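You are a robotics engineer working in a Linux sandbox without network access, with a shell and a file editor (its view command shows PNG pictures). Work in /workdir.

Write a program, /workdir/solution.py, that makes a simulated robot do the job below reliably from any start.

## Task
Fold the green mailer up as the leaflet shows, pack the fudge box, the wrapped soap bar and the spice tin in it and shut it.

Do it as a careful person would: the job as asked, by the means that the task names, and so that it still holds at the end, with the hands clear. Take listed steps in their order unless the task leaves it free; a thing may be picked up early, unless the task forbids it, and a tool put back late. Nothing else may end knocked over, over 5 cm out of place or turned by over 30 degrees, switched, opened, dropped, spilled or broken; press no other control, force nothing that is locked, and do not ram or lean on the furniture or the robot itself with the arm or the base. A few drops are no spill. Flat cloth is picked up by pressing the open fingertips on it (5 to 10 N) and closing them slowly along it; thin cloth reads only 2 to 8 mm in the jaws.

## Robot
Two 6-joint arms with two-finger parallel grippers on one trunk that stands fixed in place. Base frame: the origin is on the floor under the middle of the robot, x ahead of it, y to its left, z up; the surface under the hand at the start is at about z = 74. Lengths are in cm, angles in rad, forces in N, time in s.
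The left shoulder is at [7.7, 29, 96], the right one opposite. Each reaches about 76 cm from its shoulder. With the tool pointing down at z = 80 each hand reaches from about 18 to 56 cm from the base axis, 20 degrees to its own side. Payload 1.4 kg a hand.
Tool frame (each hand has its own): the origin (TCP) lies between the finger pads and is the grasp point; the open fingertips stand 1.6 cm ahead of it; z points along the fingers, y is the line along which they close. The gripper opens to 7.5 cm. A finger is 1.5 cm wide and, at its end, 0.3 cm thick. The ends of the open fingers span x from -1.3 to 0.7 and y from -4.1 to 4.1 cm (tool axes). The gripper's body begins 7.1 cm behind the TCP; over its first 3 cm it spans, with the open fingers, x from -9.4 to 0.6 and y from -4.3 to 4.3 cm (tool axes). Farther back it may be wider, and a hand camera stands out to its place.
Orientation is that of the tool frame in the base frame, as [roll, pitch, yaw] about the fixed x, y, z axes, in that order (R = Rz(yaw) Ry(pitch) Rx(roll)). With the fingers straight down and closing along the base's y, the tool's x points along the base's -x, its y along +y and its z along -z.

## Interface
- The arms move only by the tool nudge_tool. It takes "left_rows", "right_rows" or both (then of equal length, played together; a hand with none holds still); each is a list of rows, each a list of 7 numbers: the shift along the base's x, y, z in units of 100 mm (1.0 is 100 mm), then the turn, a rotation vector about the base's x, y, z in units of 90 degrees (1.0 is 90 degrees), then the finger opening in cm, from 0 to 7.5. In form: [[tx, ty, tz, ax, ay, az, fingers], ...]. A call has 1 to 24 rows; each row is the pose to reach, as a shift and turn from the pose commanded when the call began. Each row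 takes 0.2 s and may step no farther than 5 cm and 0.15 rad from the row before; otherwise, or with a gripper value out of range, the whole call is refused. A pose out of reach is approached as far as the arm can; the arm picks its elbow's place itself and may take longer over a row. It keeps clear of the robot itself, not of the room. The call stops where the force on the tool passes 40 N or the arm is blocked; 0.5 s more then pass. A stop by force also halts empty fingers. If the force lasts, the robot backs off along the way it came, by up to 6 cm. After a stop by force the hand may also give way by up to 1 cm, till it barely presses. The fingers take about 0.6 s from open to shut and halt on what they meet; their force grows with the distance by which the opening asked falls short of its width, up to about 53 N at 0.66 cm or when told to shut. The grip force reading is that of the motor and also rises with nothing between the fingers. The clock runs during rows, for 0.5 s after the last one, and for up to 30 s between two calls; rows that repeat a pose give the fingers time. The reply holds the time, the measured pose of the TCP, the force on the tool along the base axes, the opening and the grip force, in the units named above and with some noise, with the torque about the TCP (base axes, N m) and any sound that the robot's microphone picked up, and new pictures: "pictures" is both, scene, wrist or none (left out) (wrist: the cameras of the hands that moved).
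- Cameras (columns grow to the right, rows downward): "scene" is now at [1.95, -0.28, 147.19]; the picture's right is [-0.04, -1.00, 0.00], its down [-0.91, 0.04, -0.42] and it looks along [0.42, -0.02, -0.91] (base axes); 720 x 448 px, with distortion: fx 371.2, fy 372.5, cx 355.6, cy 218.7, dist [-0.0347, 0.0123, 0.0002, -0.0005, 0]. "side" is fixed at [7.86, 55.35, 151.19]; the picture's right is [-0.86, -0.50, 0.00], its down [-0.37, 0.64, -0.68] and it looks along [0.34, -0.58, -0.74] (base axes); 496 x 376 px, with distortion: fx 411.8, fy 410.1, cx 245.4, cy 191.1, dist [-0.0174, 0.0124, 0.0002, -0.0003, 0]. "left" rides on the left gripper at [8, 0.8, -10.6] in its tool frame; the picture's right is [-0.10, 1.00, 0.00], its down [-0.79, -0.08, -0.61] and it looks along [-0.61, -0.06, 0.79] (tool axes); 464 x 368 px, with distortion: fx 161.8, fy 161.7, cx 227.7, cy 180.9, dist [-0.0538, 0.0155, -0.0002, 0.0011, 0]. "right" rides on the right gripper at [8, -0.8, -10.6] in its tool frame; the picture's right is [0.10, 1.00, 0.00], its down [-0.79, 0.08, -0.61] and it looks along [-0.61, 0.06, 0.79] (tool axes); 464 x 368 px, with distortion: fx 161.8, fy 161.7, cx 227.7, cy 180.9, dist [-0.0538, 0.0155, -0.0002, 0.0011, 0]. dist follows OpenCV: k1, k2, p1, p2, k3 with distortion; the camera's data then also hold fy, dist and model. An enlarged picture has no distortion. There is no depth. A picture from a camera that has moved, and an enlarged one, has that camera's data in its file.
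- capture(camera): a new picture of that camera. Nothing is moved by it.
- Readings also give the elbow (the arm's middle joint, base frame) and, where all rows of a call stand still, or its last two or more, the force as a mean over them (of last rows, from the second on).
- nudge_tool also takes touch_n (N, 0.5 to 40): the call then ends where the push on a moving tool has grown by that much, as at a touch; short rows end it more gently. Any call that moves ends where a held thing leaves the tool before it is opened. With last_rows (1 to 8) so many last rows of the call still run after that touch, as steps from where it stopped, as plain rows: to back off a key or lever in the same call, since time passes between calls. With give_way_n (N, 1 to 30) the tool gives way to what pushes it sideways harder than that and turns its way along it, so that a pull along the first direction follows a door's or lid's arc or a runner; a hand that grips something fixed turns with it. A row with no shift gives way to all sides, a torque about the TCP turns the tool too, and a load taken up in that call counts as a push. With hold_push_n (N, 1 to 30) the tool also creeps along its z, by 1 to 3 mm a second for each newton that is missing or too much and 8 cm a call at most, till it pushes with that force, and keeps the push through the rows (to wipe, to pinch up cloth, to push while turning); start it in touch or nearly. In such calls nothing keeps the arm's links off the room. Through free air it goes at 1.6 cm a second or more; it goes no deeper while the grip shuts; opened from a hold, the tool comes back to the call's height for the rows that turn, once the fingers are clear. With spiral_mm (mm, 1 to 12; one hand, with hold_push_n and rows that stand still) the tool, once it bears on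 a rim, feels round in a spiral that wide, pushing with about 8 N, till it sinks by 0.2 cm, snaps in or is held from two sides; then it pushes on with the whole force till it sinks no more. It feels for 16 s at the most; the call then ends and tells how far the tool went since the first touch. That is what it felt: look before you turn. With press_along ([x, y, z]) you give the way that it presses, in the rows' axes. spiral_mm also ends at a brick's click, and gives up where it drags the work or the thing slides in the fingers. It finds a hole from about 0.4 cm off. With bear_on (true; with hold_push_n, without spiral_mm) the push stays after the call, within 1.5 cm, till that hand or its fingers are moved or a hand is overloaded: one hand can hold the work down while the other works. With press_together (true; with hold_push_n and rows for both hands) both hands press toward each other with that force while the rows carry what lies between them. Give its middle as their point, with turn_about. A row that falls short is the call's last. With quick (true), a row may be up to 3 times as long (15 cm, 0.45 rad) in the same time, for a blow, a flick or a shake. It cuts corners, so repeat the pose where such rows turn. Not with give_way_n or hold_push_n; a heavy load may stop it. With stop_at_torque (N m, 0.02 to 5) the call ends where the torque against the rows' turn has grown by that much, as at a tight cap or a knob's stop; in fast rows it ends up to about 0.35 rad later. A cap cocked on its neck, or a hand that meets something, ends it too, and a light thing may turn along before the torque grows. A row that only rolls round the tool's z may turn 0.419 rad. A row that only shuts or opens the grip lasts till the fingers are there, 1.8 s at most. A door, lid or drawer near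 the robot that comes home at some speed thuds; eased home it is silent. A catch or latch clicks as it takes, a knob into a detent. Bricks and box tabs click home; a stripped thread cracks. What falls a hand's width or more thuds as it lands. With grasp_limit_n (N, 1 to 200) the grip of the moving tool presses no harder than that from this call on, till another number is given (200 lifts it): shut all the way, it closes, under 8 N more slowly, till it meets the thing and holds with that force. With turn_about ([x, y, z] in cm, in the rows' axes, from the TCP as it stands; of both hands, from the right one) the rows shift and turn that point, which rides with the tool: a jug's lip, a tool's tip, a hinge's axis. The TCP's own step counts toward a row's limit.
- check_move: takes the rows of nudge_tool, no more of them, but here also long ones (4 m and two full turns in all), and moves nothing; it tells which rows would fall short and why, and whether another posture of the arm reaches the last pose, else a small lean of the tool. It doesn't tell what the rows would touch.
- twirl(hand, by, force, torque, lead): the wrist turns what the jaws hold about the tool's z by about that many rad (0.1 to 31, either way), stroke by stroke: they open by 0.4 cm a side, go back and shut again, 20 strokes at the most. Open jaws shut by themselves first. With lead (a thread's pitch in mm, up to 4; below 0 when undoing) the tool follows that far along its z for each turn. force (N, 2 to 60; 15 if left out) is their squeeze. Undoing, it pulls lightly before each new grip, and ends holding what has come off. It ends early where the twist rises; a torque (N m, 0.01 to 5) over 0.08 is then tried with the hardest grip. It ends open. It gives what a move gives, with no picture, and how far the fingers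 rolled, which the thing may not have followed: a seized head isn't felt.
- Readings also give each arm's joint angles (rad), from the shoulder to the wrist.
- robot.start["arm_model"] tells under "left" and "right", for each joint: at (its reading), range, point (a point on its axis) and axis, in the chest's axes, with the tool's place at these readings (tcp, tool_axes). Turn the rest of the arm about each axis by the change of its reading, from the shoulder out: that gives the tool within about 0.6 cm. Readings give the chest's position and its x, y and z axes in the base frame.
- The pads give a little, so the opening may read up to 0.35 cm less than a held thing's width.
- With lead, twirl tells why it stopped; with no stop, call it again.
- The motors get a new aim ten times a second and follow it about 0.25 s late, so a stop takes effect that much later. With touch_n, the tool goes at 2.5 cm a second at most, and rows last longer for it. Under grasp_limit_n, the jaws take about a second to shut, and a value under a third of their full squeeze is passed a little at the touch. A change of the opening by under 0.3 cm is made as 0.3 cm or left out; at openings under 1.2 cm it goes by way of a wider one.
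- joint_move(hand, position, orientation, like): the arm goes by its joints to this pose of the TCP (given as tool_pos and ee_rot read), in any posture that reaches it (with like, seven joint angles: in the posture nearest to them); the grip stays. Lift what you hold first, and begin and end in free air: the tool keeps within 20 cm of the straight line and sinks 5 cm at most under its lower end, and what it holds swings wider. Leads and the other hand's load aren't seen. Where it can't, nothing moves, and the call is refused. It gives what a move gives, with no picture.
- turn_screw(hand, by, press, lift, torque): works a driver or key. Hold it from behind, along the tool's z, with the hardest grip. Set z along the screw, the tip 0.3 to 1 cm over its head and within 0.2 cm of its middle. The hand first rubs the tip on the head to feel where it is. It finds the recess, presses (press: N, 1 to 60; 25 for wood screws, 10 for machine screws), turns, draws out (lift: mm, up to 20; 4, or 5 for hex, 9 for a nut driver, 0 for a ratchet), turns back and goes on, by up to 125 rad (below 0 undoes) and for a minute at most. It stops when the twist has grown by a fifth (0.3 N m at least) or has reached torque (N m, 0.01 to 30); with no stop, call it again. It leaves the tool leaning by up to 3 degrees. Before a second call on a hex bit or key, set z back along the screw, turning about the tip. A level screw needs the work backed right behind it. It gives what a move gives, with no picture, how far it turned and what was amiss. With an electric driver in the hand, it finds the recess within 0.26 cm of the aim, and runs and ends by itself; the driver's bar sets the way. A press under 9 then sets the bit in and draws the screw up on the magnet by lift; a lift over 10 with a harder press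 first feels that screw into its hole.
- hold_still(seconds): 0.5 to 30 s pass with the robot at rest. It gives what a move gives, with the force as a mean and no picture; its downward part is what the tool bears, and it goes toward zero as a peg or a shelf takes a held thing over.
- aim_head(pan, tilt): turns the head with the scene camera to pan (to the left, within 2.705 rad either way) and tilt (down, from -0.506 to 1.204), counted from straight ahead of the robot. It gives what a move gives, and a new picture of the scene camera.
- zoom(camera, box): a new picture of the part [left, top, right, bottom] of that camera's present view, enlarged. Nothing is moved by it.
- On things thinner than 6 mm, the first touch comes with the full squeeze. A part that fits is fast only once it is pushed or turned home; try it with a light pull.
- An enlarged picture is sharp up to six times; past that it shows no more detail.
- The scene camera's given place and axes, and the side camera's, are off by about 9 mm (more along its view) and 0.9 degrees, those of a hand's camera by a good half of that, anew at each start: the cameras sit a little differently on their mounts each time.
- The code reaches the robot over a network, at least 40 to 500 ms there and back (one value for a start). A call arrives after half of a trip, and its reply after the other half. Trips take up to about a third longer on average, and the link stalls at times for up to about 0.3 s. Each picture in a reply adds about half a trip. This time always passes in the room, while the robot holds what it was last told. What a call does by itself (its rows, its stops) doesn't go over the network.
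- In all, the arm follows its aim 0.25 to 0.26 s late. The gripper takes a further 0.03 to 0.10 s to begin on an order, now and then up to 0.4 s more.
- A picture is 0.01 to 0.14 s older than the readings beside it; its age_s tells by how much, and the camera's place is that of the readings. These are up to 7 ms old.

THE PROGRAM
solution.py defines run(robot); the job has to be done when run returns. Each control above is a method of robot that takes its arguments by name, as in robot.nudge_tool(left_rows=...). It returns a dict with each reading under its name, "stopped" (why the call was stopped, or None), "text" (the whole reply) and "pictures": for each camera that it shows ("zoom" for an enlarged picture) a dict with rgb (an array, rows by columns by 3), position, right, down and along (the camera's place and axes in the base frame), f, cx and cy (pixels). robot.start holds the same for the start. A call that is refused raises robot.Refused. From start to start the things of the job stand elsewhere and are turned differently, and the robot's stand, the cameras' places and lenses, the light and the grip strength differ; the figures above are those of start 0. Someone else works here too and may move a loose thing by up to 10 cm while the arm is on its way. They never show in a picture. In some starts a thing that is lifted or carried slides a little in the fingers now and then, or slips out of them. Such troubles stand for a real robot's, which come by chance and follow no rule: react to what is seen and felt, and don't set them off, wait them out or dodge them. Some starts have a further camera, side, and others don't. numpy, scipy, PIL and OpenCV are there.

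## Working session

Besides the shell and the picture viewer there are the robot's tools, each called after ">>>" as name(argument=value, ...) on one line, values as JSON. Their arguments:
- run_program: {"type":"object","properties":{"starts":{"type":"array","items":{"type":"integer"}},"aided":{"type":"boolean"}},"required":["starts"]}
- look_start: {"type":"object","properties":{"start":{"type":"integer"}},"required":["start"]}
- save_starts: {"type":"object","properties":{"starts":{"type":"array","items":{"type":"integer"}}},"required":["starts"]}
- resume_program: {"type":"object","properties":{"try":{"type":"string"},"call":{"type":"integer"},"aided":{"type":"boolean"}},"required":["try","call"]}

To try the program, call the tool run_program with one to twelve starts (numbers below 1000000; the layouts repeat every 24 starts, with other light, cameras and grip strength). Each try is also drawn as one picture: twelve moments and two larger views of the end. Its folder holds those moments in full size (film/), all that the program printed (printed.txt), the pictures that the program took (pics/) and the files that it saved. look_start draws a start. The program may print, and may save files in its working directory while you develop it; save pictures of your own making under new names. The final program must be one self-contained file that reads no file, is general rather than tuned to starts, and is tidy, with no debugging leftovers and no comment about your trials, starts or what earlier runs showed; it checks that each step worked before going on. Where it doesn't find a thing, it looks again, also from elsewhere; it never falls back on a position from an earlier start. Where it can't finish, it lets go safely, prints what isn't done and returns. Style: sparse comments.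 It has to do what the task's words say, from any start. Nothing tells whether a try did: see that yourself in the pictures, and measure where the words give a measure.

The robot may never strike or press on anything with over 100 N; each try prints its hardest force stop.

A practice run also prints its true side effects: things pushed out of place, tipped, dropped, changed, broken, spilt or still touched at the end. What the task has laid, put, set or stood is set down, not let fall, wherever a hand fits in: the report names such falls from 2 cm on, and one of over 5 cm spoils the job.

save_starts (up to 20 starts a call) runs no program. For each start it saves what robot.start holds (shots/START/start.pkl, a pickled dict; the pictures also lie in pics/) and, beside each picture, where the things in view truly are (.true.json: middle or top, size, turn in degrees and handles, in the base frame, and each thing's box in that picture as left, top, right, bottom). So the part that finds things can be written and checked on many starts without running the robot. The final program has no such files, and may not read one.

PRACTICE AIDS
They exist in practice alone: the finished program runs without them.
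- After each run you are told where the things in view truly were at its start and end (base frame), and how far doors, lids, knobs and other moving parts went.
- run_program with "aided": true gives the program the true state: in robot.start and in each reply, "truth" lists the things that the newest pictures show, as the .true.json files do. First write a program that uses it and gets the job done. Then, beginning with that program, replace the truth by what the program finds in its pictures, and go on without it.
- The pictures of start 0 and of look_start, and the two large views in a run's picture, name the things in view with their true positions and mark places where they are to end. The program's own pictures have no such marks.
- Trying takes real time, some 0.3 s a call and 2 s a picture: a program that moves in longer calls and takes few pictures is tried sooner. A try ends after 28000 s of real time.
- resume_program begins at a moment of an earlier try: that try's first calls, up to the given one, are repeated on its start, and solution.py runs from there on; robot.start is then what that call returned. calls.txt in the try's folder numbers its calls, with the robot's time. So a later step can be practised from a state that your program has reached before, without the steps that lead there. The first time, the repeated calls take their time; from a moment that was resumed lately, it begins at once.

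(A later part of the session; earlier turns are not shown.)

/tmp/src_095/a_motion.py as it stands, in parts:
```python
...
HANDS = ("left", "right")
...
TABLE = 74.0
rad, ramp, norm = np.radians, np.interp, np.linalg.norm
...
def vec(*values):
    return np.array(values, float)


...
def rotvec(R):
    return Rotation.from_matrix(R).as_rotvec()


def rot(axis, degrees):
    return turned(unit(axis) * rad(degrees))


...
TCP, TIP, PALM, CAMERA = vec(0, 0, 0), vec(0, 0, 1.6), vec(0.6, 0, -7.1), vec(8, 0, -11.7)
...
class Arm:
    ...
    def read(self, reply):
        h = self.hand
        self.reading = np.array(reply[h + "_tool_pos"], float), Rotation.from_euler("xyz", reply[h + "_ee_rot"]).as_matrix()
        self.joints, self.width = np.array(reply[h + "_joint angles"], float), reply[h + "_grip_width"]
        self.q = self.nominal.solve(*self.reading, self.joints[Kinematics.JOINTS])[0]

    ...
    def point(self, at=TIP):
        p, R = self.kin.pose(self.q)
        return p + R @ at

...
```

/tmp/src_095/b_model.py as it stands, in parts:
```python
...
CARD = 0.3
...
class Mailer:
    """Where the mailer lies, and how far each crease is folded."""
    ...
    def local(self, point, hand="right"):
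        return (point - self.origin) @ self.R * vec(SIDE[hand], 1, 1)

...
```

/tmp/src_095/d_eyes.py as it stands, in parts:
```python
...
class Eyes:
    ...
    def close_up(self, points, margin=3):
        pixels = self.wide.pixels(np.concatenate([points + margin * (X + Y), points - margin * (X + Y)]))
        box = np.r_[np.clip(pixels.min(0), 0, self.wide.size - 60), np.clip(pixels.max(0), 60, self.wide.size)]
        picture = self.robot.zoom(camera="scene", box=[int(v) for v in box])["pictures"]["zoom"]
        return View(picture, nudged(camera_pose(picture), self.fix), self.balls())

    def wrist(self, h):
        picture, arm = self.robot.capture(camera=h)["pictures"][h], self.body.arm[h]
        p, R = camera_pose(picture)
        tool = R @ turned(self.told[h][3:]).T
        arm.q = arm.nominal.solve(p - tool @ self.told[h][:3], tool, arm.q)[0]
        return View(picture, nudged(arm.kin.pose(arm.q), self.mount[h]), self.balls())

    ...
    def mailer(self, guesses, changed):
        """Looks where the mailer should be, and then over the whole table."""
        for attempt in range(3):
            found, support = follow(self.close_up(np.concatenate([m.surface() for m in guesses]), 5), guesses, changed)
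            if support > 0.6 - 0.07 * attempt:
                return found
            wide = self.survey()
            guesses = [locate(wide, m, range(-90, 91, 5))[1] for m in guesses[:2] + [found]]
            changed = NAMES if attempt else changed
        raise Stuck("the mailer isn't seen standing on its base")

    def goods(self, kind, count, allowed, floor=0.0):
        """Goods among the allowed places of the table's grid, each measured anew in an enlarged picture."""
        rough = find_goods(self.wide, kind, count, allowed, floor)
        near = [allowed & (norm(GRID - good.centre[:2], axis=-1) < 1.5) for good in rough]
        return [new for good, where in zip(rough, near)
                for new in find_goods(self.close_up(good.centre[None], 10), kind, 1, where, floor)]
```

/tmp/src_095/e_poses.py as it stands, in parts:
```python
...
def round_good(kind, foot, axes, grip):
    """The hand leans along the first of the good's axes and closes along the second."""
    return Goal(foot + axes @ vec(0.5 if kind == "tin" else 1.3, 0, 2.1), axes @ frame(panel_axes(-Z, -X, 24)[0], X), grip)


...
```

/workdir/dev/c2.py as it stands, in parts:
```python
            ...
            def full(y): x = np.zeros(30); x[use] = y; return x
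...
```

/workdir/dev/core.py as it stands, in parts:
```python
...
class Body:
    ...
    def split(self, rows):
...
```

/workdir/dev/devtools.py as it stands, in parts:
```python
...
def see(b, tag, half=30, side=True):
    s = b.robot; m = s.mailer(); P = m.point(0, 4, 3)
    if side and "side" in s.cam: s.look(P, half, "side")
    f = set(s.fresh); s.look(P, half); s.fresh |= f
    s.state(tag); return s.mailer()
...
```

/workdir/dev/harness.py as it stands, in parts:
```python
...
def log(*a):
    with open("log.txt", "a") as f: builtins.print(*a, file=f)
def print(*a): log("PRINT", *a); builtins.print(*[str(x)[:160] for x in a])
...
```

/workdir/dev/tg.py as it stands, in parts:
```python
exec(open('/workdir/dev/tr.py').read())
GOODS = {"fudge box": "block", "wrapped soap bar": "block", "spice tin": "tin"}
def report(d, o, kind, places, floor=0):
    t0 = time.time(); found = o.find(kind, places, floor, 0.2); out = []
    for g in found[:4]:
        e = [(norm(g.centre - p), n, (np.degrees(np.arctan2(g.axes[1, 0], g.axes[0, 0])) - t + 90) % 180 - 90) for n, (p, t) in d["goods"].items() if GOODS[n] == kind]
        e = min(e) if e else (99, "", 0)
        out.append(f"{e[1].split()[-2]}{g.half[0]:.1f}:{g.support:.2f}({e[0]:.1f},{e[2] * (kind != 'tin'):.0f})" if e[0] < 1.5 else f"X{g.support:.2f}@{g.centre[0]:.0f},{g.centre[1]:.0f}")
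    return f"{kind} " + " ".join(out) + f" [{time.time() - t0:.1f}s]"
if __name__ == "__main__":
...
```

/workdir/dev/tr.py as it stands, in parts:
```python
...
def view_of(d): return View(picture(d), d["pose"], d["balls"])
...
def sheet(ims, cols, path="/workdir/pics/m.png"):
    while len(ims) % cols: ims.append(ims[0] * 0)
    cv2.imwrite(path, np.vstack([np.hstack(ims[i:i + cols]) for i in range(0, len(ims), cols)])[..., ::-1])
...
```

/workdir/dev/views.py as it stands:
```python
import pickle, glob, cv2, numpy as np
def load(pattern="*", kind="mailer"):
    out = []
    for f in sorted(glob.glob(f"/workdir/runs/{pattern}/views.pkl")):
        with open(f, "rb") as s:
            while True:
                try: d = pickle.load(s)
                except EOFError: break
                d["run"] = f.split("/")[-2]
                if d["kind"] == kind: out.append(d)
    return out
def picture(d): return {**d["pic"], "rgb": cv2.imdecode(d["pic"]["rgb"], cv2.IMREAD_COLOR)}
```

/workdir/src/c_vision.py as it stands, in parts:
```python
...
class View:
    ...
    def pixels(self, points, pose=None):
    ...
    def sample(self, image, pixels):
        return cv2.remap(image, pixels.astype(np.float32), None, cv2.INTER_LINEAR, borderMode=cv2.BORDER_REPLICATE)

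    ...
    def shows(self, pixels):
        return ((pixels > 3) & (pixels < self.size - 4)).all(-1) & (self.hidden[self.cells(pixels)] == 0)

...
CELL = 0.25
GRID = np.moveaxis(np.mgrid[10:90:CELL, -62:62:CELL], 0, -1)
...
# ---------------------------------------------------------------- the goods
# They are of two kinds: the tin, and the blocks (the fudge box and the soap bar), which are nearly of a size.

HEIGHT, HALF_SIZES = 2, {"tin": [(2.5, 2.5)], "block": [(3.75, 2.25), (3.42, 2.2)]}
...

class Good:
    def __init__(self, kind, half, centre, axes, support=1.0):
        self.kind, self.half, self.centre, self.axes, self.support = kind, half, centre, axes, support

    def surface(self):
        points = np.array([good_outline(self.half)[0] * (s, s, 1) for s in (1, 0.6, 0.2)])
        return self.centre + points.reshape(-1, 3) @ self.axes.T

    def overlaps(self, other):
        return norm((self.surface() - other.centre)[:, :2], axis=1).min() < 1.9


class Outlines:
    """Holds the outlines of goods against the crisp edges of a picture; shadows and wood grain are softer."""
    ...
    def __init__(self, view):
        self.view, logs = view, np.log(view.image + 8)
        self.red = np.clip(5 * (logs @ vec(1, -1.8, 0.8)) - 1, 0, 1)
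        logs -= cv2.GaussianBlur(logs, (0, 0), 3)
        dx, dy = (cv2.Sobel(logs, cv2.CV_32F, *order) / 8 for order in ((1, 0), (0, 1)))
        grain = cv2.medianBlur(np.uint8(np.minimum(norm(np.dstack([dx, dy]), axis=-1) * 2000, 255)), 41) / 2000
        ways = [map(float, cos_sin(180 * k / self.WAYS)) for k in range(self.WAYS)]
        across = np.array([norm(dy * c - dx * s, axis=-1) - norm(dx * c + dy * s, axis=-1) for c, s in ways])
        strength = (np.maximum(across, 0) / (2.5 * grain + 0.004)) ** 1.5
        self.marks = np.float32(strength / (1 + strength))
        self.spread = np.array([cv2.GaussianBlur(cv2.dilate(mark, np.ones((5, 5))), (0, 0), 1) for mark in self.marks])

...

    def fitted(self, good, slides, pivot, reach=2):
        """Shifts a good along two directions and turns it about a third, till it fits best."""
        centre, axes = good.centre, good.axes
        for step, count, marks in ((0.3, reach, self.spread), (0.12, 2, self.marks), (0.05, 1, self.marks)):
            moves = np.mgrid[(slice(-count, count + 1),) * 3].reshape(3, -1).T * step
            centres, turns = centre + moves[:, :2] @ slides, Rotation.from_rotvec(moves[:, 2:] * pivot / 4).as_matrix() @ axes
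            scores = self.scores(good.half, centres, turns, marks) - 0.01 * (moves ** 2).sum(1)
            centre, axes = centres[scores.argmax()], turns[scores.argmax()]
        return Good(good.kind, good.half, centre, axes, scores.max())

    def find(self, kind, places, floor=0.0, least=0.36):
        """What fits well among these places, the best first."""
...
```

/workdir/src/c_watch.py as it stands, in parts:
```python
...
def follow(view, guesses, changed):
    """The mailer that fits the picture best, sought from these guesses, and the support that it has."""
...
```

View /workdir/pics/m.png

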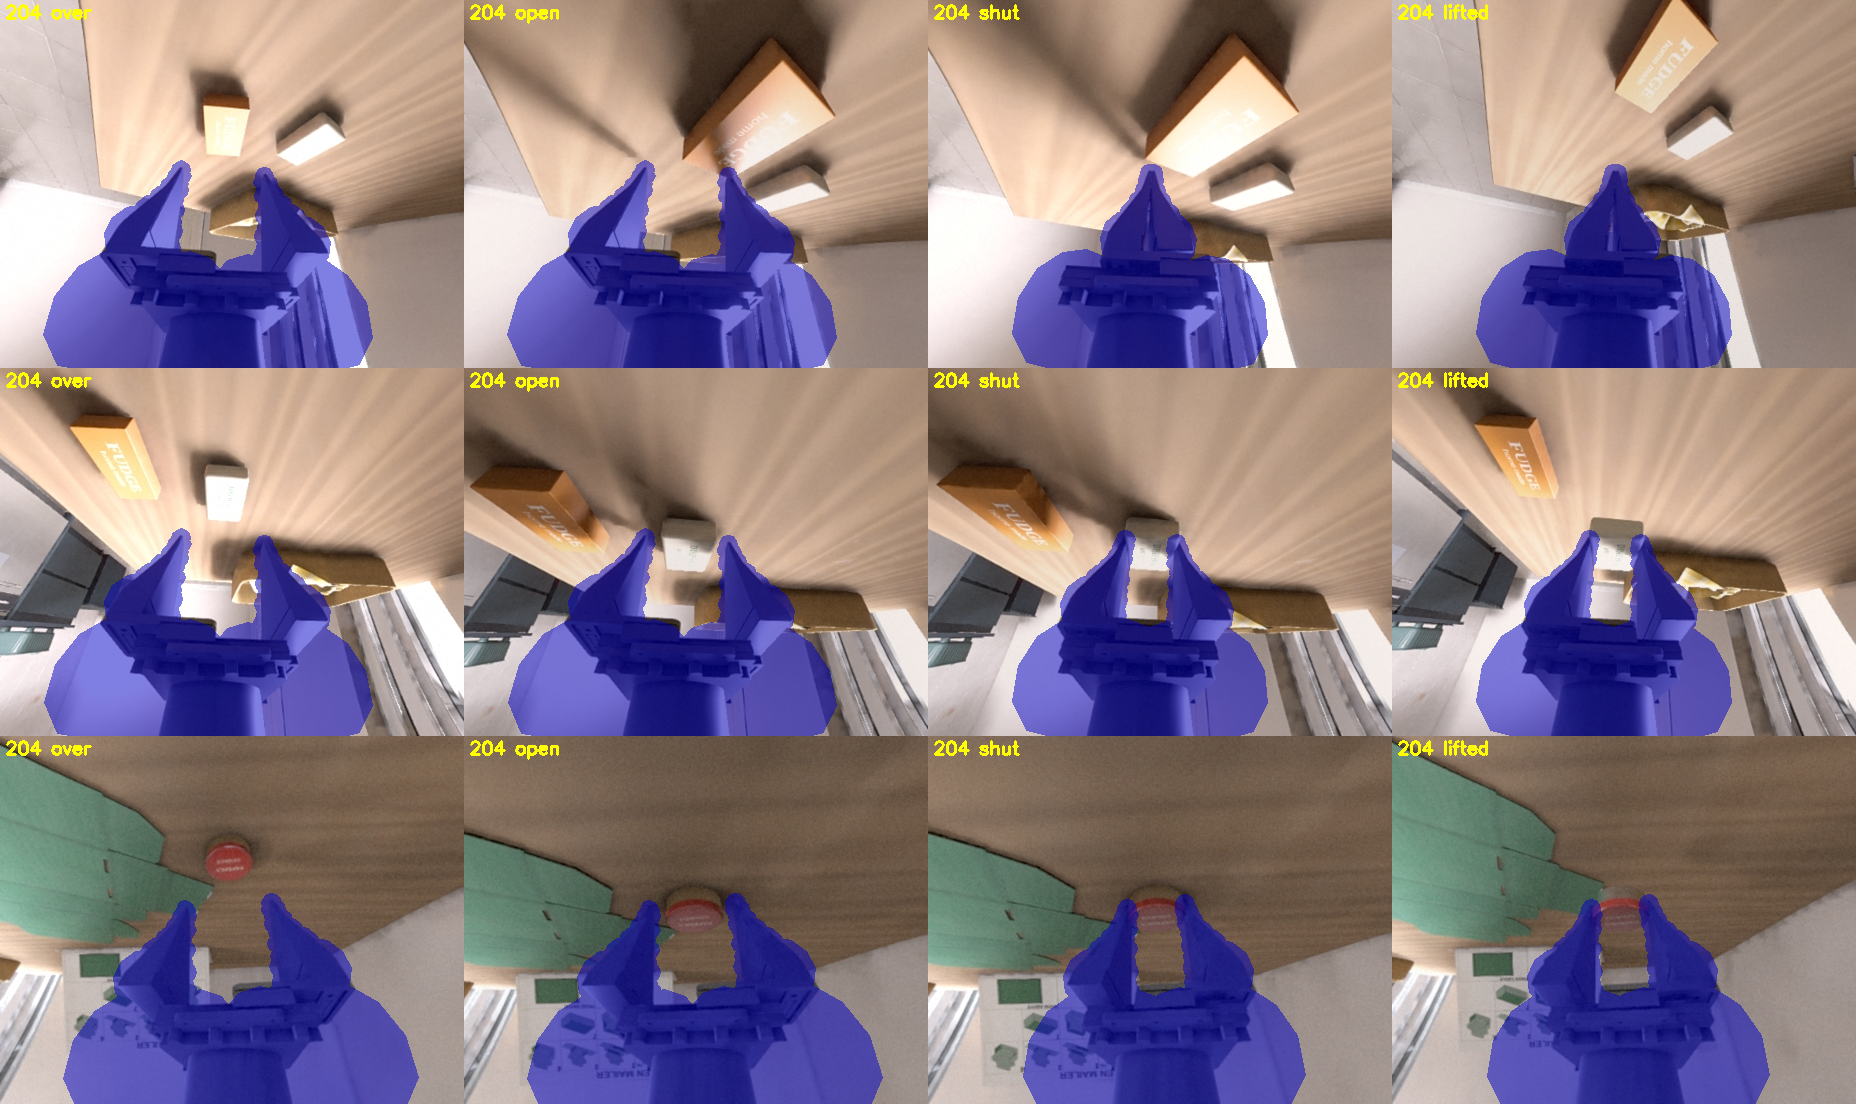

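```bash
cd /workdir && cat > dev/tw.py <<'EOF'
exec(open('/workdir/dev/tr.py').read())
GOODS = {"fudge box": "block", "wrapped soap bar": "block", "spice tin": "tin"}
D = load("098*", "wrist")
for i, d in enumerate(D):
    if d["step"] not in ("over", "open"): continue
    name = list(GOODS)[i // 4 % 3]; kind = GOODS[name]
    v = view_of(d); t0 = time.time(); o = Outlines(v); p, R = d["tool"]
    near = GRID[::2, ::2][norm(GRID[::2, ::2] - p[:2], axis=-1) < 12]
    found = o.find(kind, near, 0, 0.2); out = []
    for g in found[:4]:
        e = [(norm(g.centre - c), n, (np.degrees(np.arctan2(g.axes[1, 0], g.axes[0, 0])) - t + 90) % 180 - 90) for n, (c, t) in d["goods"].items() if GOODS[n] == kind]
        e = min(e) if e else (99, "", 0)
        out.append(f"{e[1].split()[-2]}{g.half[0]:.1f}:{g.support:.2f}({e[0]:.1f},{e[2] * (kind != 'tin'):.0f})" if e[0] < 1.5 else f"X{g.support:.2f}@{g.centre[0]:.0f},{g.centre[1]:.0f}")
    print(d["run"][-3:], d["step"], name.split()[-2], f"off {norm(d['goods'][name][0][:2] - p[:2]):.1f}" if name in d["goods"] else "-", *out, f"{time.time() - t0:.1f}s")
EOF
OMP_NUM_THREADS=1 python3 dev/tw.py
```

```text
204 over fudge off 1.2 fudge3.8:0.67(0.1,1) soap3.4:0.59(0.1,1) X0.25@38,-29 0.4s
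204 open fudge off 6.6 soap3.4:0.36(0.1,0) fudge3.8:0.34(0.2,-2) X0.21@48,-25 0.4s
204 over soap off 1.2 soap3.4:0.65(0.0,1) fudge3.8:0.40(0.2,-1) X0.22@52,-22 0.4s
204 open soap off 1.2 soap3.4:0.43(0.1,1) X0.27@42,-26 X0.21@56,-34 0.3s
204 over spice off 0.6 spice2.5:0.49(0.1,0) X0.25@44,21 X0.24@38,22 0.2s
204 open spice off 0.5 spice2.5:0.40(0.9,0) X0.32@43,22 X0.23@37,23 0.2s
205 over fudge off 1.2 soap3.4:0.59(0.2,0) fudge3.8:0.59(0.1,0) X0.27@32,-31 X0.26@42,-31 0.3s
205 open fudge off 1.3 soap3.4:0.38(0.1,6) X0.29@24,-39 fudge3.8:0.29(0.4,-2) 0.3s
205 over soap off 1.2 soap3.4:0.63(0.1,-0) fudge3.8:0.46(0.3,0) X0.24@40,-46 X0.23@41,-29 0.3s
205 open soap off 1.0 soap3.4:0.44(0.2,0) fudge3.8:0.39(0.6,-4) X0.30@46,-36 0.3s
205 over spice off 0.8 spice2.5:0.56(0.3,0) X0.23@35,13 0.2s
205 open spice off 0.6 spice2.5:0.40(0.3,0) 0.2s
210 over fudge off 1.2 soap3.4:0.37(0.2,0) fudge3.8:0.31(0.4,-2) X0.28@36,-33 X0.21@29,-37 0.3s
210 open fudge off 9.5 soap3.8:0.46(0.3,2) X0.32@29,-38 X0.25@43,-41 0.3s
210 over soap off 1.7 soap3.4:0.52(0.5,-0) X0.22@47,-37 0.3s
210 open soap off 1.5 soap3.4:0.42(0.7,-0) X0.23@34,-39 X0.22@37,-44 0.3s
210 over spice off 0.6 spice2.5:0.63(0.1,-0) X0.22@54,15 0.2s
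210 open spice off 0.7 spice2.5:0.53(0.1,-0) X0.30@41,11 X0.22@47,13 X0.21@37,14 0.2s
216 over fudge off 1.4 fudge3.8:0.62(0.2,-0) soap3.4:0.61(0.5,-0) X0.24@29,-38 0.3s
216 open fudge off 1.6 soap3.4:0.56(0.6,-1) fudge3.8:0.49(0.3,-0) X0.22@23,-31 0.3s
216 over soap off 1.5 fudge3.8:0.74(0.2,-0) soap3.4:0.73(0.3,-1) X0.21@41,-40 0.3s
216 open soap off 1.3 fudge3.8:0.74(0.3,1) soap3.4:0.60(0.1,0) X0.24@36,-32 X0.20@50,-37 0.3s
216 over spice off 0.6 spice2.5:0.60(0.1,-0) X0.21@34,25 0.2s
216 open spice off 0.5 spice2.5:0.60(0.4,-0) X0.27@24,26 X0.21@42,31 X0.20@24,33 0.2s
221 over fudge off 1.4 fudge3.8:0.55(0.4,0) X0.24@37,-35 0.3s
221 open fudge off 1.5 fudge3.8:0.43(0.2,2) soap3.4:0.31(0.1,-1) X0.27@49,-33 X0.22@47,-40 0.3s
221 over soap off 1.4 soap3.4:0.62(0.2,2) fudge3.8:0.36(0.2,-2) X0.22@53,-35 X0.21@45,-33 0.3s
221 open soap off 1.3 soap3.4:0.46(0.3,2) fudge3.8:0.24(0.1,-2) X0.22@47,-41 X0.21@57,-45 0.3s
221 over spice off 0.9 spice2.5:0.59(0.3,0) 0.2s
221 open spice off 0.5 spice2.5:0.50(0.2,0) X0.25@40,22 X0.21@45,17 0.2s
225 over fudge off 1.4 fudge3.8:0.56(0.2,0) X0.23@53,-38 X0.23@38,-31 0.4s
225 open fudge off 1.3 fudge3.8:0.36(0.2,1) X0.24@51,-41 0.4s
225 over soap off 1.4 soap3.4:0.63(0.2,-1) X0.25@43,-39 0.3s
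225 open soap off 1.3 soap3.4:0.44(0.3,-1) X0.27@62,-50 X0.26@62,-44 X0.25@48,-34 0.3s
225 over spice off 0.6 spice2.5:0.68(0.2,0) 0.2s
225 open spice off 0.7 spice2.5:0.44(0.2,0) X0.23@38,20 0.2s
230 over fudge off 1.2 soap3.4:0.57(0.2,1) X0.33@21,-24 fudge3.4:0.27(1.2,-12) X0.25@17,-33 0.4s
230 open fudge off 1.2 fudge3.8:0.42(0.3,-0) soap3.8:0.39(1.3,1) X0.30@12,-31 X0.27@34,-29 0.3s
230 over soap off 1.4 soap3.4:0.71(0.3,0) X0.25@38,-25 X0.24@32,-27 fudge3.8:0.22(1.4,-19) 0.4s
230 open soap off 1.2 soap3.4:0.58(0.3,1) fudge3.8:0.25(0.8,3) X0.23@37,-24 X0.21@33,-30 0.4s
230 over spice off 0.7 spice2.5:0.71(0.1,0) 0.2s
230 open spice off 0.8 spice2.5:0.59(0.2,0) 0.2s
236 over fudge off 1.4 soap3.4:0.61(0.0,-0) fudge3.8:0.52(0.2,0) X0.24@37,-31 0.4s
236 open fudge off 1.4 fudge3.8:0.34(0.2,1) soap3.4:0.33(0.0,1) X0.22@28,-38 0.3s
236 over soap off 1.4 soap3.4:0.58(0.0,1) fudge3.8:0.32(0.2,2) X0.20@43,-32 0.4s
236 open soap off 1.5 soap3.4:0.39(0.1,2) X0.30@52,-24 X0.28@39,-35 X0.20@46,-28 0.4s
236 over spice off 0.8 spice2.5:0.66(0.1,0) 0.2s
236 open spice off 0.5 spice2.5:0.55(0.2,-0) X0.29@40,12 0.2s
```

```bash
cd /workdir && cat > dev/tw2.py <<'EOF'
exec(open('/workdir/dev/tr.py').read())
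D = load("095*", "wrist")
print([(d["run"][-2:], d["n"]) for d in D])
ims = []
for d in [d for d in D if d["run"][-2:] in ("26", "30")]:
    v = view_of(d); im = (255 * (picture(d)["rgb"] / 255.) ** 0.7).astype(np.uint8)[60:280, 90:370].copy()
    cv2.putText(im, f"{d['run'][-3:]} {d['n']}", (5, 18), 0, 0.6, (255, 255, 0), 2); ims.append(cv2.resize(im, None, fx=1.3, fy=1.3))
sheet(ims[:24], 4)
EOF
python3 dev/tw2.py
```

```text
[('26', 358), ('26', 360), ('26', 365), ('26', 371), ('26', 381), ('26', 383), ('26', 389), ('26', 395), ('26', 404), ('26', 406), ('26', 411), ('26', 415), ('28', 419), ('28', 433), ('29', 436), ('29', 438), ('29', 443), ('29', 449), ('29', 468), ('29', 470), ('29', 475), ('29', 481), ('29', 490), ('29', 492), ('29', 497), ('29', 502), ('30', 375), ('30', 377), ('30', 381), ('30', 386), ('30', 407), ('30', 409), ('30', 414), ('30', 420), ('30', 429), ('30', 431), ('30', 436), ('30', 441)]
```

View /workdir/pics/m.png

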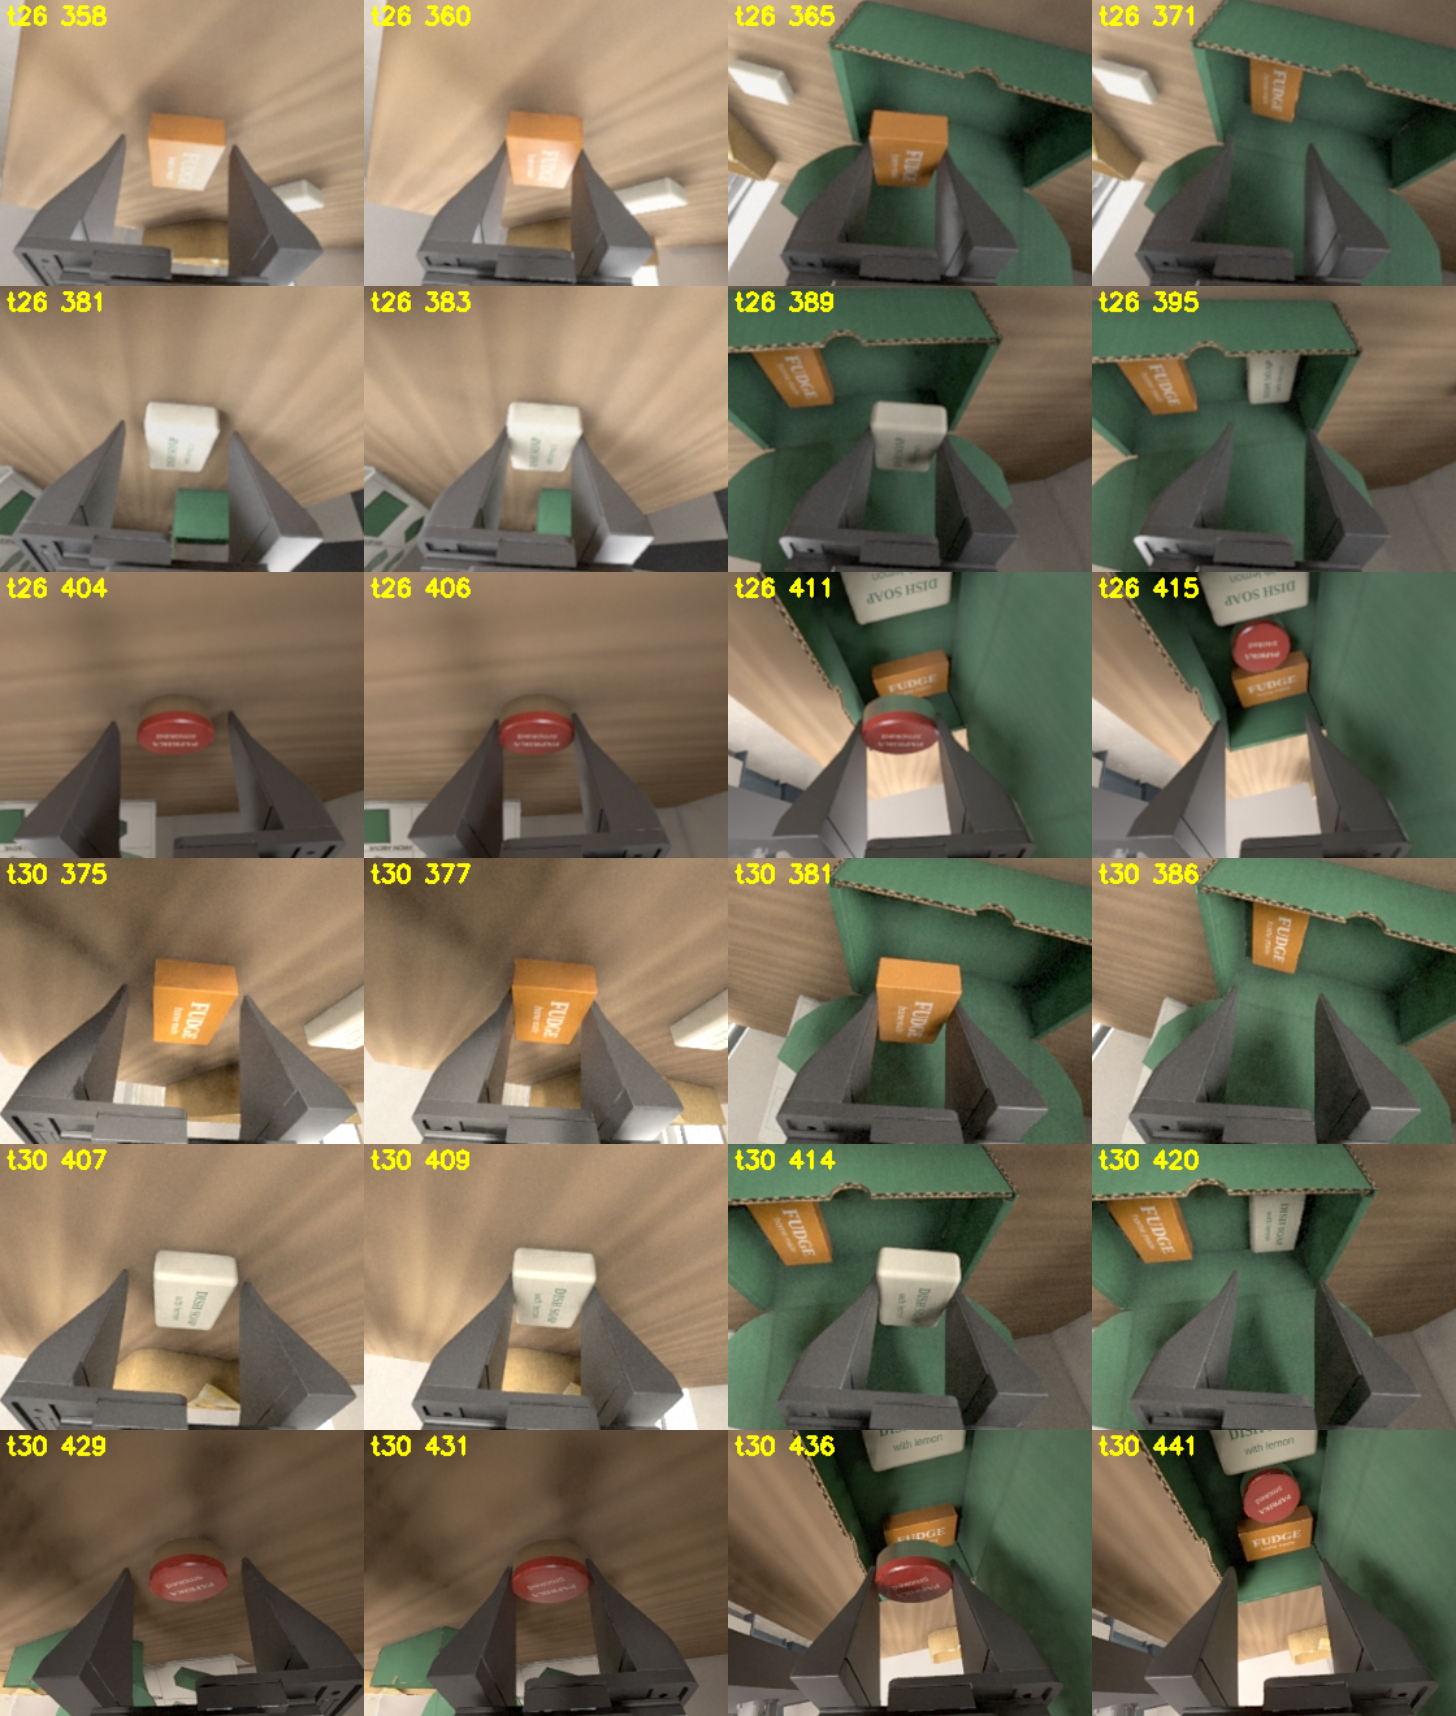

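```bash
cd /workdir && cat > dev/tw3.py <<'EOF'
exec(open('/workdir/dev/tr.py').read())
GOODS = {"fudge box": "block", "wrapped soap bar": "block", "spice tin": "tin"}
D = [d for d in load("095*", "wrist") if d["run"][-2:] != "28"]; D = [d for i, d in enumerate(D) if i % 4 == 2]
D += [d for d in load("098*", "wrist") if d["step"] == "lifted"]
for d in D:
    p, R = d["tool"]
    if not d["goods"]: continue
    name = min(d["goods"], key=lambda n: norm(d["goods"][n][0] - p)); kind = GOODS[name]; true = d["goods"][name][0]
    if norm(true - p) > 3: continue
    half = HALF_SIZES[kind][-1 if "soap" in name else 0]
    g0 = round_good(kind, TCP, np.eye(3), 0)
    axes = R @ g0.R.T; centre = p + axes @ (Z - g0.p)
    o = Outlines(view_of(d)); out = []
    for shift in (-1.5, 0, 1.5):
        g = o.fitted(Good(kind, half, centre + shift * axes[:, 0], axes), axes.T[[0, 2]], axes[:, 1], 7)
        out.append(f"{g.support:.2f}{(g.centre - true) @ axes}{np.degrees(rotvec(axes.T @ g.axes)[1]):.0f}")
    print(d["run"][-3:], name.split()[-2], "true", (true - centre) @ axes, *out)
EOF
OMP_NUM_THREADS=1 python3 dev/tw3.py
```

```text
t26 fudge true [-0.2 -0.2 -0.2] 0.28[-1.   0.2 -0.3]4 0.33[ 0.8  0.2 -0.1]12 0.32[1.2 0.2 0.1]11
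t26 soap true [-0.1  0.  -0.1] 0.30[-2.9 -0.   0.2]-21 0.30[ 0.1 -0.  -0.5]15 0.30[ 1.2 -0.   0. ]11
t26 spice true [-0.2  0.2 -0.1] 0.57[-1.5 -0.2 -0.5]5 0.59[-0.1 -0.2  0.1]-2 0.58[-0.1 -0.2  0.2]-1
t29 fudge true [ 0.3 -0.3 -0. ] 0.38[-2.9  0.3  0.5]-22 0.39[ 0.6  0.3 -0.2]12 0.38[ 0.6  0.3 -0.1]12
t29 soap true [ 0.  -0.2  0.1] 0.36[-3.6  0.2  0.1]-20 0.38[-0.5  0.2  0. ]1 0.33[-0.3  0.2 -0.6]16
t29 spice true [0.5 0.1 0.2] 0.58[-1.2 -0.1 -0.5]3 0.58[-1.2 -0.1 -0.5]3 0.53[ 0.6 -0.1  0.3]2
t30 fudge true [-0.3 -0.2 -0.1] 0.36[ 0.5  0.2 -0.3]15 0.37[ 0.8  0.2 -0.2]12 0.37[ 0.8  0.2 -0.2]12
t30 soap true [ 0.2 -0.1 -0. ] 0.32[ 0.3  0.1 -0.3]15 0.32[ 0.3  0.1 -0.3]15 0.31[0.8 0.1 0. ]12
t30 spice true [-0.2  0.   0.1] 0.59[-0.6 -0.  -0.2]3 0.59[-0.2 -0.   0.1]-2 0.59[-0.2 -0.   0.1]-2
204 soap true [ 0.  -0.  -0.3] 0.39[-0.4  0.  -0.7]17 0.38[-0.   0.  -0.4]15 0.38[ 0.4  0.  -0.2]14
204 spice true [ 0.1  0.2 -0. ] 0.46[-1.8 -0.2 -1.5]5 0.44[-0.7 -0.2 -0.8]-6 0.48[ 0.8 -0.2 -0.4]-11
205 fudge true [ 0.  -0.1 -0.3] 0.42[-2.9  0.1  0.8]-18 0.37[ 0.4  0.1 -0.4]12 0.35[0.6 0.1 0. ]15
205 soap true [ 0.3 -0.  -0.2] 0.49[-3.8  0.  -0.1]-20 0.38[-2.2  0.   0.3]-18 0.37[ 0.1  0.  -0.5]14
205 spice true [ 0.  -0.1 -0.1] 0.42[-1.5  0.1 -1.4]-12 0.46[-0.3  0.1  0.1]9 0.45[-0.   0.1  0.3]6
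210 soap true [-0.1 -0.3  0.1] 0.47[-3.   0.3  1. ]-18 0.35[-0.9  0.3 -0.5]25 0.38[-0.1  0.3 -0.1]21
210 spice true [0.  0.1 0.1] 0.50[-2.3 -0.1 -1.9]-8 0.48[-0.3 -0.1 -0.9]-4 0.48[ 1.2 -0.1  0.2]-5
216 fudge true [-0.3  0.3  0.1] 0.41[-3.2 -0.3  0.2]-21 0.32[ 0.4 -0.3 -0.6]15 0.32[ 0.4 -0.3 -0.6]15
216 soap true [-0.2  0.2  0.1] 0.46[-3.3 -0.2 -0. ]-21 0.39[-1.7 -0.2  0.5]-20 0.36[-0.1 -0.2 -0.7]16
216 spice true [-0.1 -0.  -0. ] 0.52[-0.6  0.  -0.3]2 0.54[-0.4  0.  -0.2]0 0.54[-0.4  0.  -0.2]0
221 fudge true [-0.2  0.   0. ] 0.37[-0.1 -0.  -0.6]18 0.33[ 0.4 -0.  -0.4]14 0.33[ 0.4 -0.  -0.4]14
221 soap true [-0.   0.1  0.2] 0.37[-0.6 -0.1  0.1]33 0.37[-0.6 -0.1  0.1]34 0.35[ 0.1 -0.1 -0.3]15
221 spice true [-0.2  0.2  0. ] 0.44[-1.2 -0.2 -1.2]-9 0.45[-0.1 -0.2 -0.7]-5 0.47[ 1.2 -0.2  0.2]-7
225 fudge true [-0.   0.1  0. ] 0.34[-1.4 -0.1 -0.6]6 0.39[-0.2 -0.1  0.1]1 0.33[ 0.4 -0.1 -0.5]16
225 soap true [-0.1 -0.2 -0.1] 0.38[-0.1  0.2 -0.7]16 0.38[-0.1  0.2 -0.7]16 0.35[ 1.1  0.2 -0.1]11
225 spice true [-0.1  0.3 -0. ] 0.47[-1.5 -0.3 -1.3]-10 0.47[-0.8 -0.3 -0.8]-12 0.47[ 1.6 -0.3  0.4]-6
230 fudge true [0.2 0.1 0. ] 0.37[-0.2 -0.1 -0.3]22 0.37[-0.2 -0.1 -0.3]22 0.35[ 0.7 -0.1 -0.3]11
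230 soap true [ 0.1  0.1 -0.1] 0.39[-1.  -0.1 -0.4]3 0.37[ 0.1 -0.1 -0.5]15 0.33[ 1.4 -0.1  0.2]9
230 spice true [-0.5  0.2  0. ] 0.49[-1.  -0.2 -1. ]-6 0.49[-0.5 -0.2 -0.1]3 0.45[ 0.1 -0.2  0.4]16
236 fudge true [-0.1 -0.1  0.1] 0.39[-0.7  0.1 -0.3]26 0.40[-0.3  0.1 -0.2]27 0.42[ 0.1  0.1 -0.1]29
236 soap true [-0.1 -0.2 -0.1] 0.39[-0.1  0.2  0.6]34 0.31[ 0.6  0.2 -1.4]-4 0.31[ 0.6  0.2 -1.4]-4
236 spice true [0.1 0.2 0.1] 0.55[-1.1 -0.2 -1.1]-8 0.55[-1.1 -0.2 -1.1]-8 0.52[-0.3 -0.2 -0.6]-10
```

```bash
cd /workdir
python3 - <<'EOF'
import re
def sub(path, old, new, count=1):
    s = open(path).read(); assert old in s, old; open(path, "w").write(s.replace(old, new, count))
def between(path, a, b, new):
    s = open(path).read(); i = s.index(a); j = s.index(b, i) if b else len(s); open(path, "w").write(s[:i] + new + s[j:])
open("dev/ed.py", "w").write('''def sub(path, old, new, count=1):
    path = "/workdir/" + path; s = open(path).read(); assert old in s, old; open(path, "w").write(s.replace(old, new, count))
def between(path, a, b, new):
    path = "/workdir/" + path; s = open(path).read(); i = s.index(a); j = s.index(b, i) if b else len(s); open(path, "w").write(s[:i] + new + s[j:])
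''')
V = "src/c_vision.py"
sub(V, '''        self.view, logs = view, np.log(view.image + 8)
        self.red = np.clip(5 * (logs @ vec(1, -1.8, 0.8)) - 1, 0, 1)
''', '''        self.view, self.red, logs = view, redness(view.image), np.log(view.image + 8)
''')
sub(V, '''class Good:
''', '''def redness(colours):
    return np.clip(5 * (np.log(colours + 8) @ vec(1, -1.8, 0.8)) - 1, 0, 1)


def unlike_card(colours):
    return colours[..., 1] + 3 < 1.23 * (colours[..., 0] + 3)


class Good:
''')
between(V, "    def fitted(self, good, slides", None, '''    def fitted(self, kind, half, centre, axes):
        for step, count, marks in ((0.3, 2, self.spread), (0.12, 2, self.marks), (0.05, 1, self.marks)):
            moves = np.mgrid[(slice(-count, count + 1),) * 3].reshape(3, -1).T * step
            centres, turns = centre + moves * (X + Y), Rotation.from_rotvec(moves * Z / 4).as_matrix() @ axes
            scores = self.scores(half, centres, turns, marks) - 0.01 * (moves ** 2).sum(1)
            centre, axes = centres[scores.argmax()], turns[scores.argmax()]
        return Good(kind, half, centre, axes, scores.max())

    def candidates(self, kind, places, least=0.37):
        centres = np.c_[places, np.full(len(places), TABLE + HEIGHT / 2)]
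        centres, halves = centres[self.view.shows(self.view.pixels(centres))], HALF_SIZES[kind]
        turns, fits = [rot(Z, turn) for turn in range(0, 1 if kind == "tin" else 180, 12)], []
        scores = np.array([self.scores(np.mean(halves, 0), centres, axes, self.spread, 2) for axes in turns])
        while len(fits) < 24 and scores.max(initial=0) > least:
            k, i = np.unravel_index(scores.argmax(), scores.shape)
            fits += [self.fitted(kind, half, centres[i], turns[k]) for half in halves]
            scores[:, norm(centres - centres[i], axis=1) < 1.6] = 0
        return [good for good in fits if good.support > least]


def slide_in_hand(view, good):
    """How far along its first axis a held good lies from its place, as its ends show against the mailer."""
    slides, shares, tin = np.arange(-35, 36) / 10, np.arange(-26, 27) / 20, good.kind == "tin"
    near, far = vec(good.half[0], 0, 0.4 if tin else -HEIGHT / 2), vec(-good.half[0], 0, HEIGHT / 2)
    points = slides[:, None, None] * X + (near + far) / 2 + shares[:, None] * (near - far) / 2
    colours = view.sample(view.image, view.pixels(good.centre + points @ good.axes.T))
    match = ((redness(colours) > 0.4 if tin else unlike_card(colours)) == (np.abs(shares) < 1)).mean(1)
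    return np.median(slides[match == match.max()]) if match.max() > 0.82 else 0.0


def filling(view, mailer):
    """How many square centimetres of the tray's floor are covered."""
    places = np.moveaxis(np.mgrid[-8.4:8.4:CELL, -3:5:CELL, :1], 0, -1)[:, :, 0] + Z * (CARD + HEIGHT)
    return unlike_card(view.sample(view.image, view.pixels(mailer.point(places)))).sum() * CELL ** 2
''')
E = "src/d_eyes.py"
sub(E, '''            found, support = follow(self.close_up(np.concatenate([m.surface() for m in guesses]), 5), guesses, changed)
''', '''            self.near = self.close_up(np.concatenate([m.surface() for m in guesses]), 5)
            found, support = follow(self.near, guesses, changed)
''')
between(E, "    def goods(self", None, '''    def goods(self, kinds, places):
        """Looks at each part of the table under its own exposure, and then from the hands, till all goods are plain to see."""
        candidates, found = [], []
        for source in (-33, 33, 0, *HANDS):
            outlines = Outlines(self.wrist(source) if source in HANDS else self.close_up(vec((40, source, TABLE + 1)), 22))
            candidates += [good for kind in sorted(set(kinds)) for good in outlines.candidates(kind, places)]
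            missing, found = list(kinds), []
            for good in sorted(candidates, key=lambda good: -good.support):
                if good.kind in missing and not any(map(good.overlaps, found)):
                    missing.remove(good.kind)
                    found.append(good)
            if not missing and found[-1].support > 0.48:
                break
        return found


''')
EOF
cat > dev/tw3.py <<'EOF'
exec(open('/workdir/dev/tr.py').read())
GOODS = {"fudge box": "block", "wrapped soap bar": "block", "spice tin": "tin"}
D = [d for d in load("095*", "wrist") if d["run"][-2:] != "28"]; D = [d for i, d in enumerate(D) if i % 4 == 2]
D += [d for d in load("098*", "wrist") if d["step"] == "lifted"]
for d in D:
    p, R = d["tool"]
    if not d["goods"]: continue
    name = min(d["goods"], key=lambda n: norm(d["goods"][n][0] - p)); kind = GOODS[name]; true = d["goods"][name][0]
    if norm(true - p) > 3 or (d["run"][:3] == "098" and kind != "tin"): continue
    half = HALF_SIZES[kind][-1 if "soap" in name else 0]
    g0 = round_good(kind, TCP, np.eye(3), 0)
    axes = R @ g0.R.T; centre = p + axes @ (Z - g0.p)
    print(d["run"][-3:], name.split()[-2], "true", (true - centre) @ axes, [round(float(slide_in_hand(view_of(d), Good(kind, half, centre - s * axes[:, 0], axes)) - s), 1) for s in (-2.5, 0, 2.5)])
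for d in load("09[15]*"):
    if d["step"] in ("pack", "roll_side", "bend_flap") and d["true"] is not None and len(Mailer(d["true"]).latched) == 2:
        m = Mailer(d["true"]); print(d["run"], d["n"], d["step"], sum(abs(m.local(p)[:2]).max() < 8 for p, t in d["goods"].values()), round(filling(view_of(d), m)), end=" | ")
EOF
OMP_NUM_THREADS=1 python3 dev/tw3.py
```

```text
t26 fudge true [-0.2 -0.2 -0.2] [-0.3, -0.3, -0.3]
t26 soap true [-0.1  0.  -0.1] [-0.2, -0.2, -0.2]
t26 spice true [-0.2  0.2 -0.1] [-0.3, -0.3, -0.3]
t29 fudge true [ 0.3 -0.3 -0. ] [0.4, 0.4, 0.4]
t29 soap true [ 0.  -0.2  0.1] [-0.4, -0.4, -0.4]
t29 spice true [0.5 0.1 0.2] [0.0, 0.1, 0.0]
t30 fudge true [-0.3 -0.2 -0.1] [-0.0, -0.1, -0.0]
t30 soap true [ 0.2 -0.1 -0. ] [-0.1, -0.1, -0.1]
t30 spice true [-0.2  0.   0.1] [-0.3, -0.3, -0.3]
204 spice true [ 0.1  0.2 -0. ] [-0.1, -0.1, -0.1]
205 spice true [ 0.  -0.1 -0.1] [0.2, 0.2, 0.2]
210 spice true [0.  0.1 0.1] [-0.3, -0.3, -0.3]
216 spice true [-0.1 -0.  -0. ] [2.5, 0.0, -2.5]
221 spice true [-0.2  0.2  0. ] [-0.5, -0.5, -0.5]
225 spice true [-0.1  0.3 -0. ] [-0.1, -0.1, -0.1]
230 spice true [-0.5  0.2  0. ] [-0.5, -0.5, -0.5]
236 spice true [0.1 0.2 0.1] [0.0, 0.0, 0.0]
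091_start3 594 roll_side 0 0 | 091_start3 605 pack 0 0 | 091_start3 629 pack 1 40 | 091_start3 650 pack 2 71 | 091_start3 668 pack 2 71 | 091_start3 686 pack 3 97 | 091_start3 721 bend_flap 3 96 | 095_start26 325 roll_side 0 39 | 095_start26 339 roll_side 0 0 | 095_start26 349 pack 0 0 | 095_start26 373 pack 1 37 | 095_start26 397 pack 2 71 | 095_start26 417 pack 3 96 | 095_start26 446 bend_flap 3 96 | 095_start26 454 bend_flap 3 94 | 095_start28 386 roll_side 0 37 | 095_start28 401 roll_side 0 1 | 095_start28 410 pack 0 1 | 095_start28 424 pack 0 1 | 095_start28 438 pack 0 1 | 095_start28 442 pack 0 1 | 095_start28 446 pack 0 1 | 095_start28 450 pack 0 1 | 095_start28 454 pack 0 0 | 095_start29 412 roll_side 0 43 | 095_start29 427 roll_side 0 0 | 095_start29 451 pack 1 35 | 095_start29 461 pack 1 37 | 095_start29 483 pack 2 71 | 095_start29 504 pack 3 94 | 095_start29 533 bend_flap 3 94 | 095_start29 541 bend_flap 3 93 | 095_start29 551 bend_flap 3 92 | 095_start29 559 bend_flap 3 94 | 095_start29 567 bend_flap 3 94 | 095_start30 344 roll_side 0 32 | 095_start30 353 roll_side 0 33 | 095_start30 366 roll_side 0 0 | 095_start30 388 pack 1 36 | 095_start30 399 pack 1 36 | 095_start30 422 pack 2 70 | 095_start30 443 pack 3 98 | 095_start30 472 bend_flap 3 96 | 
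```

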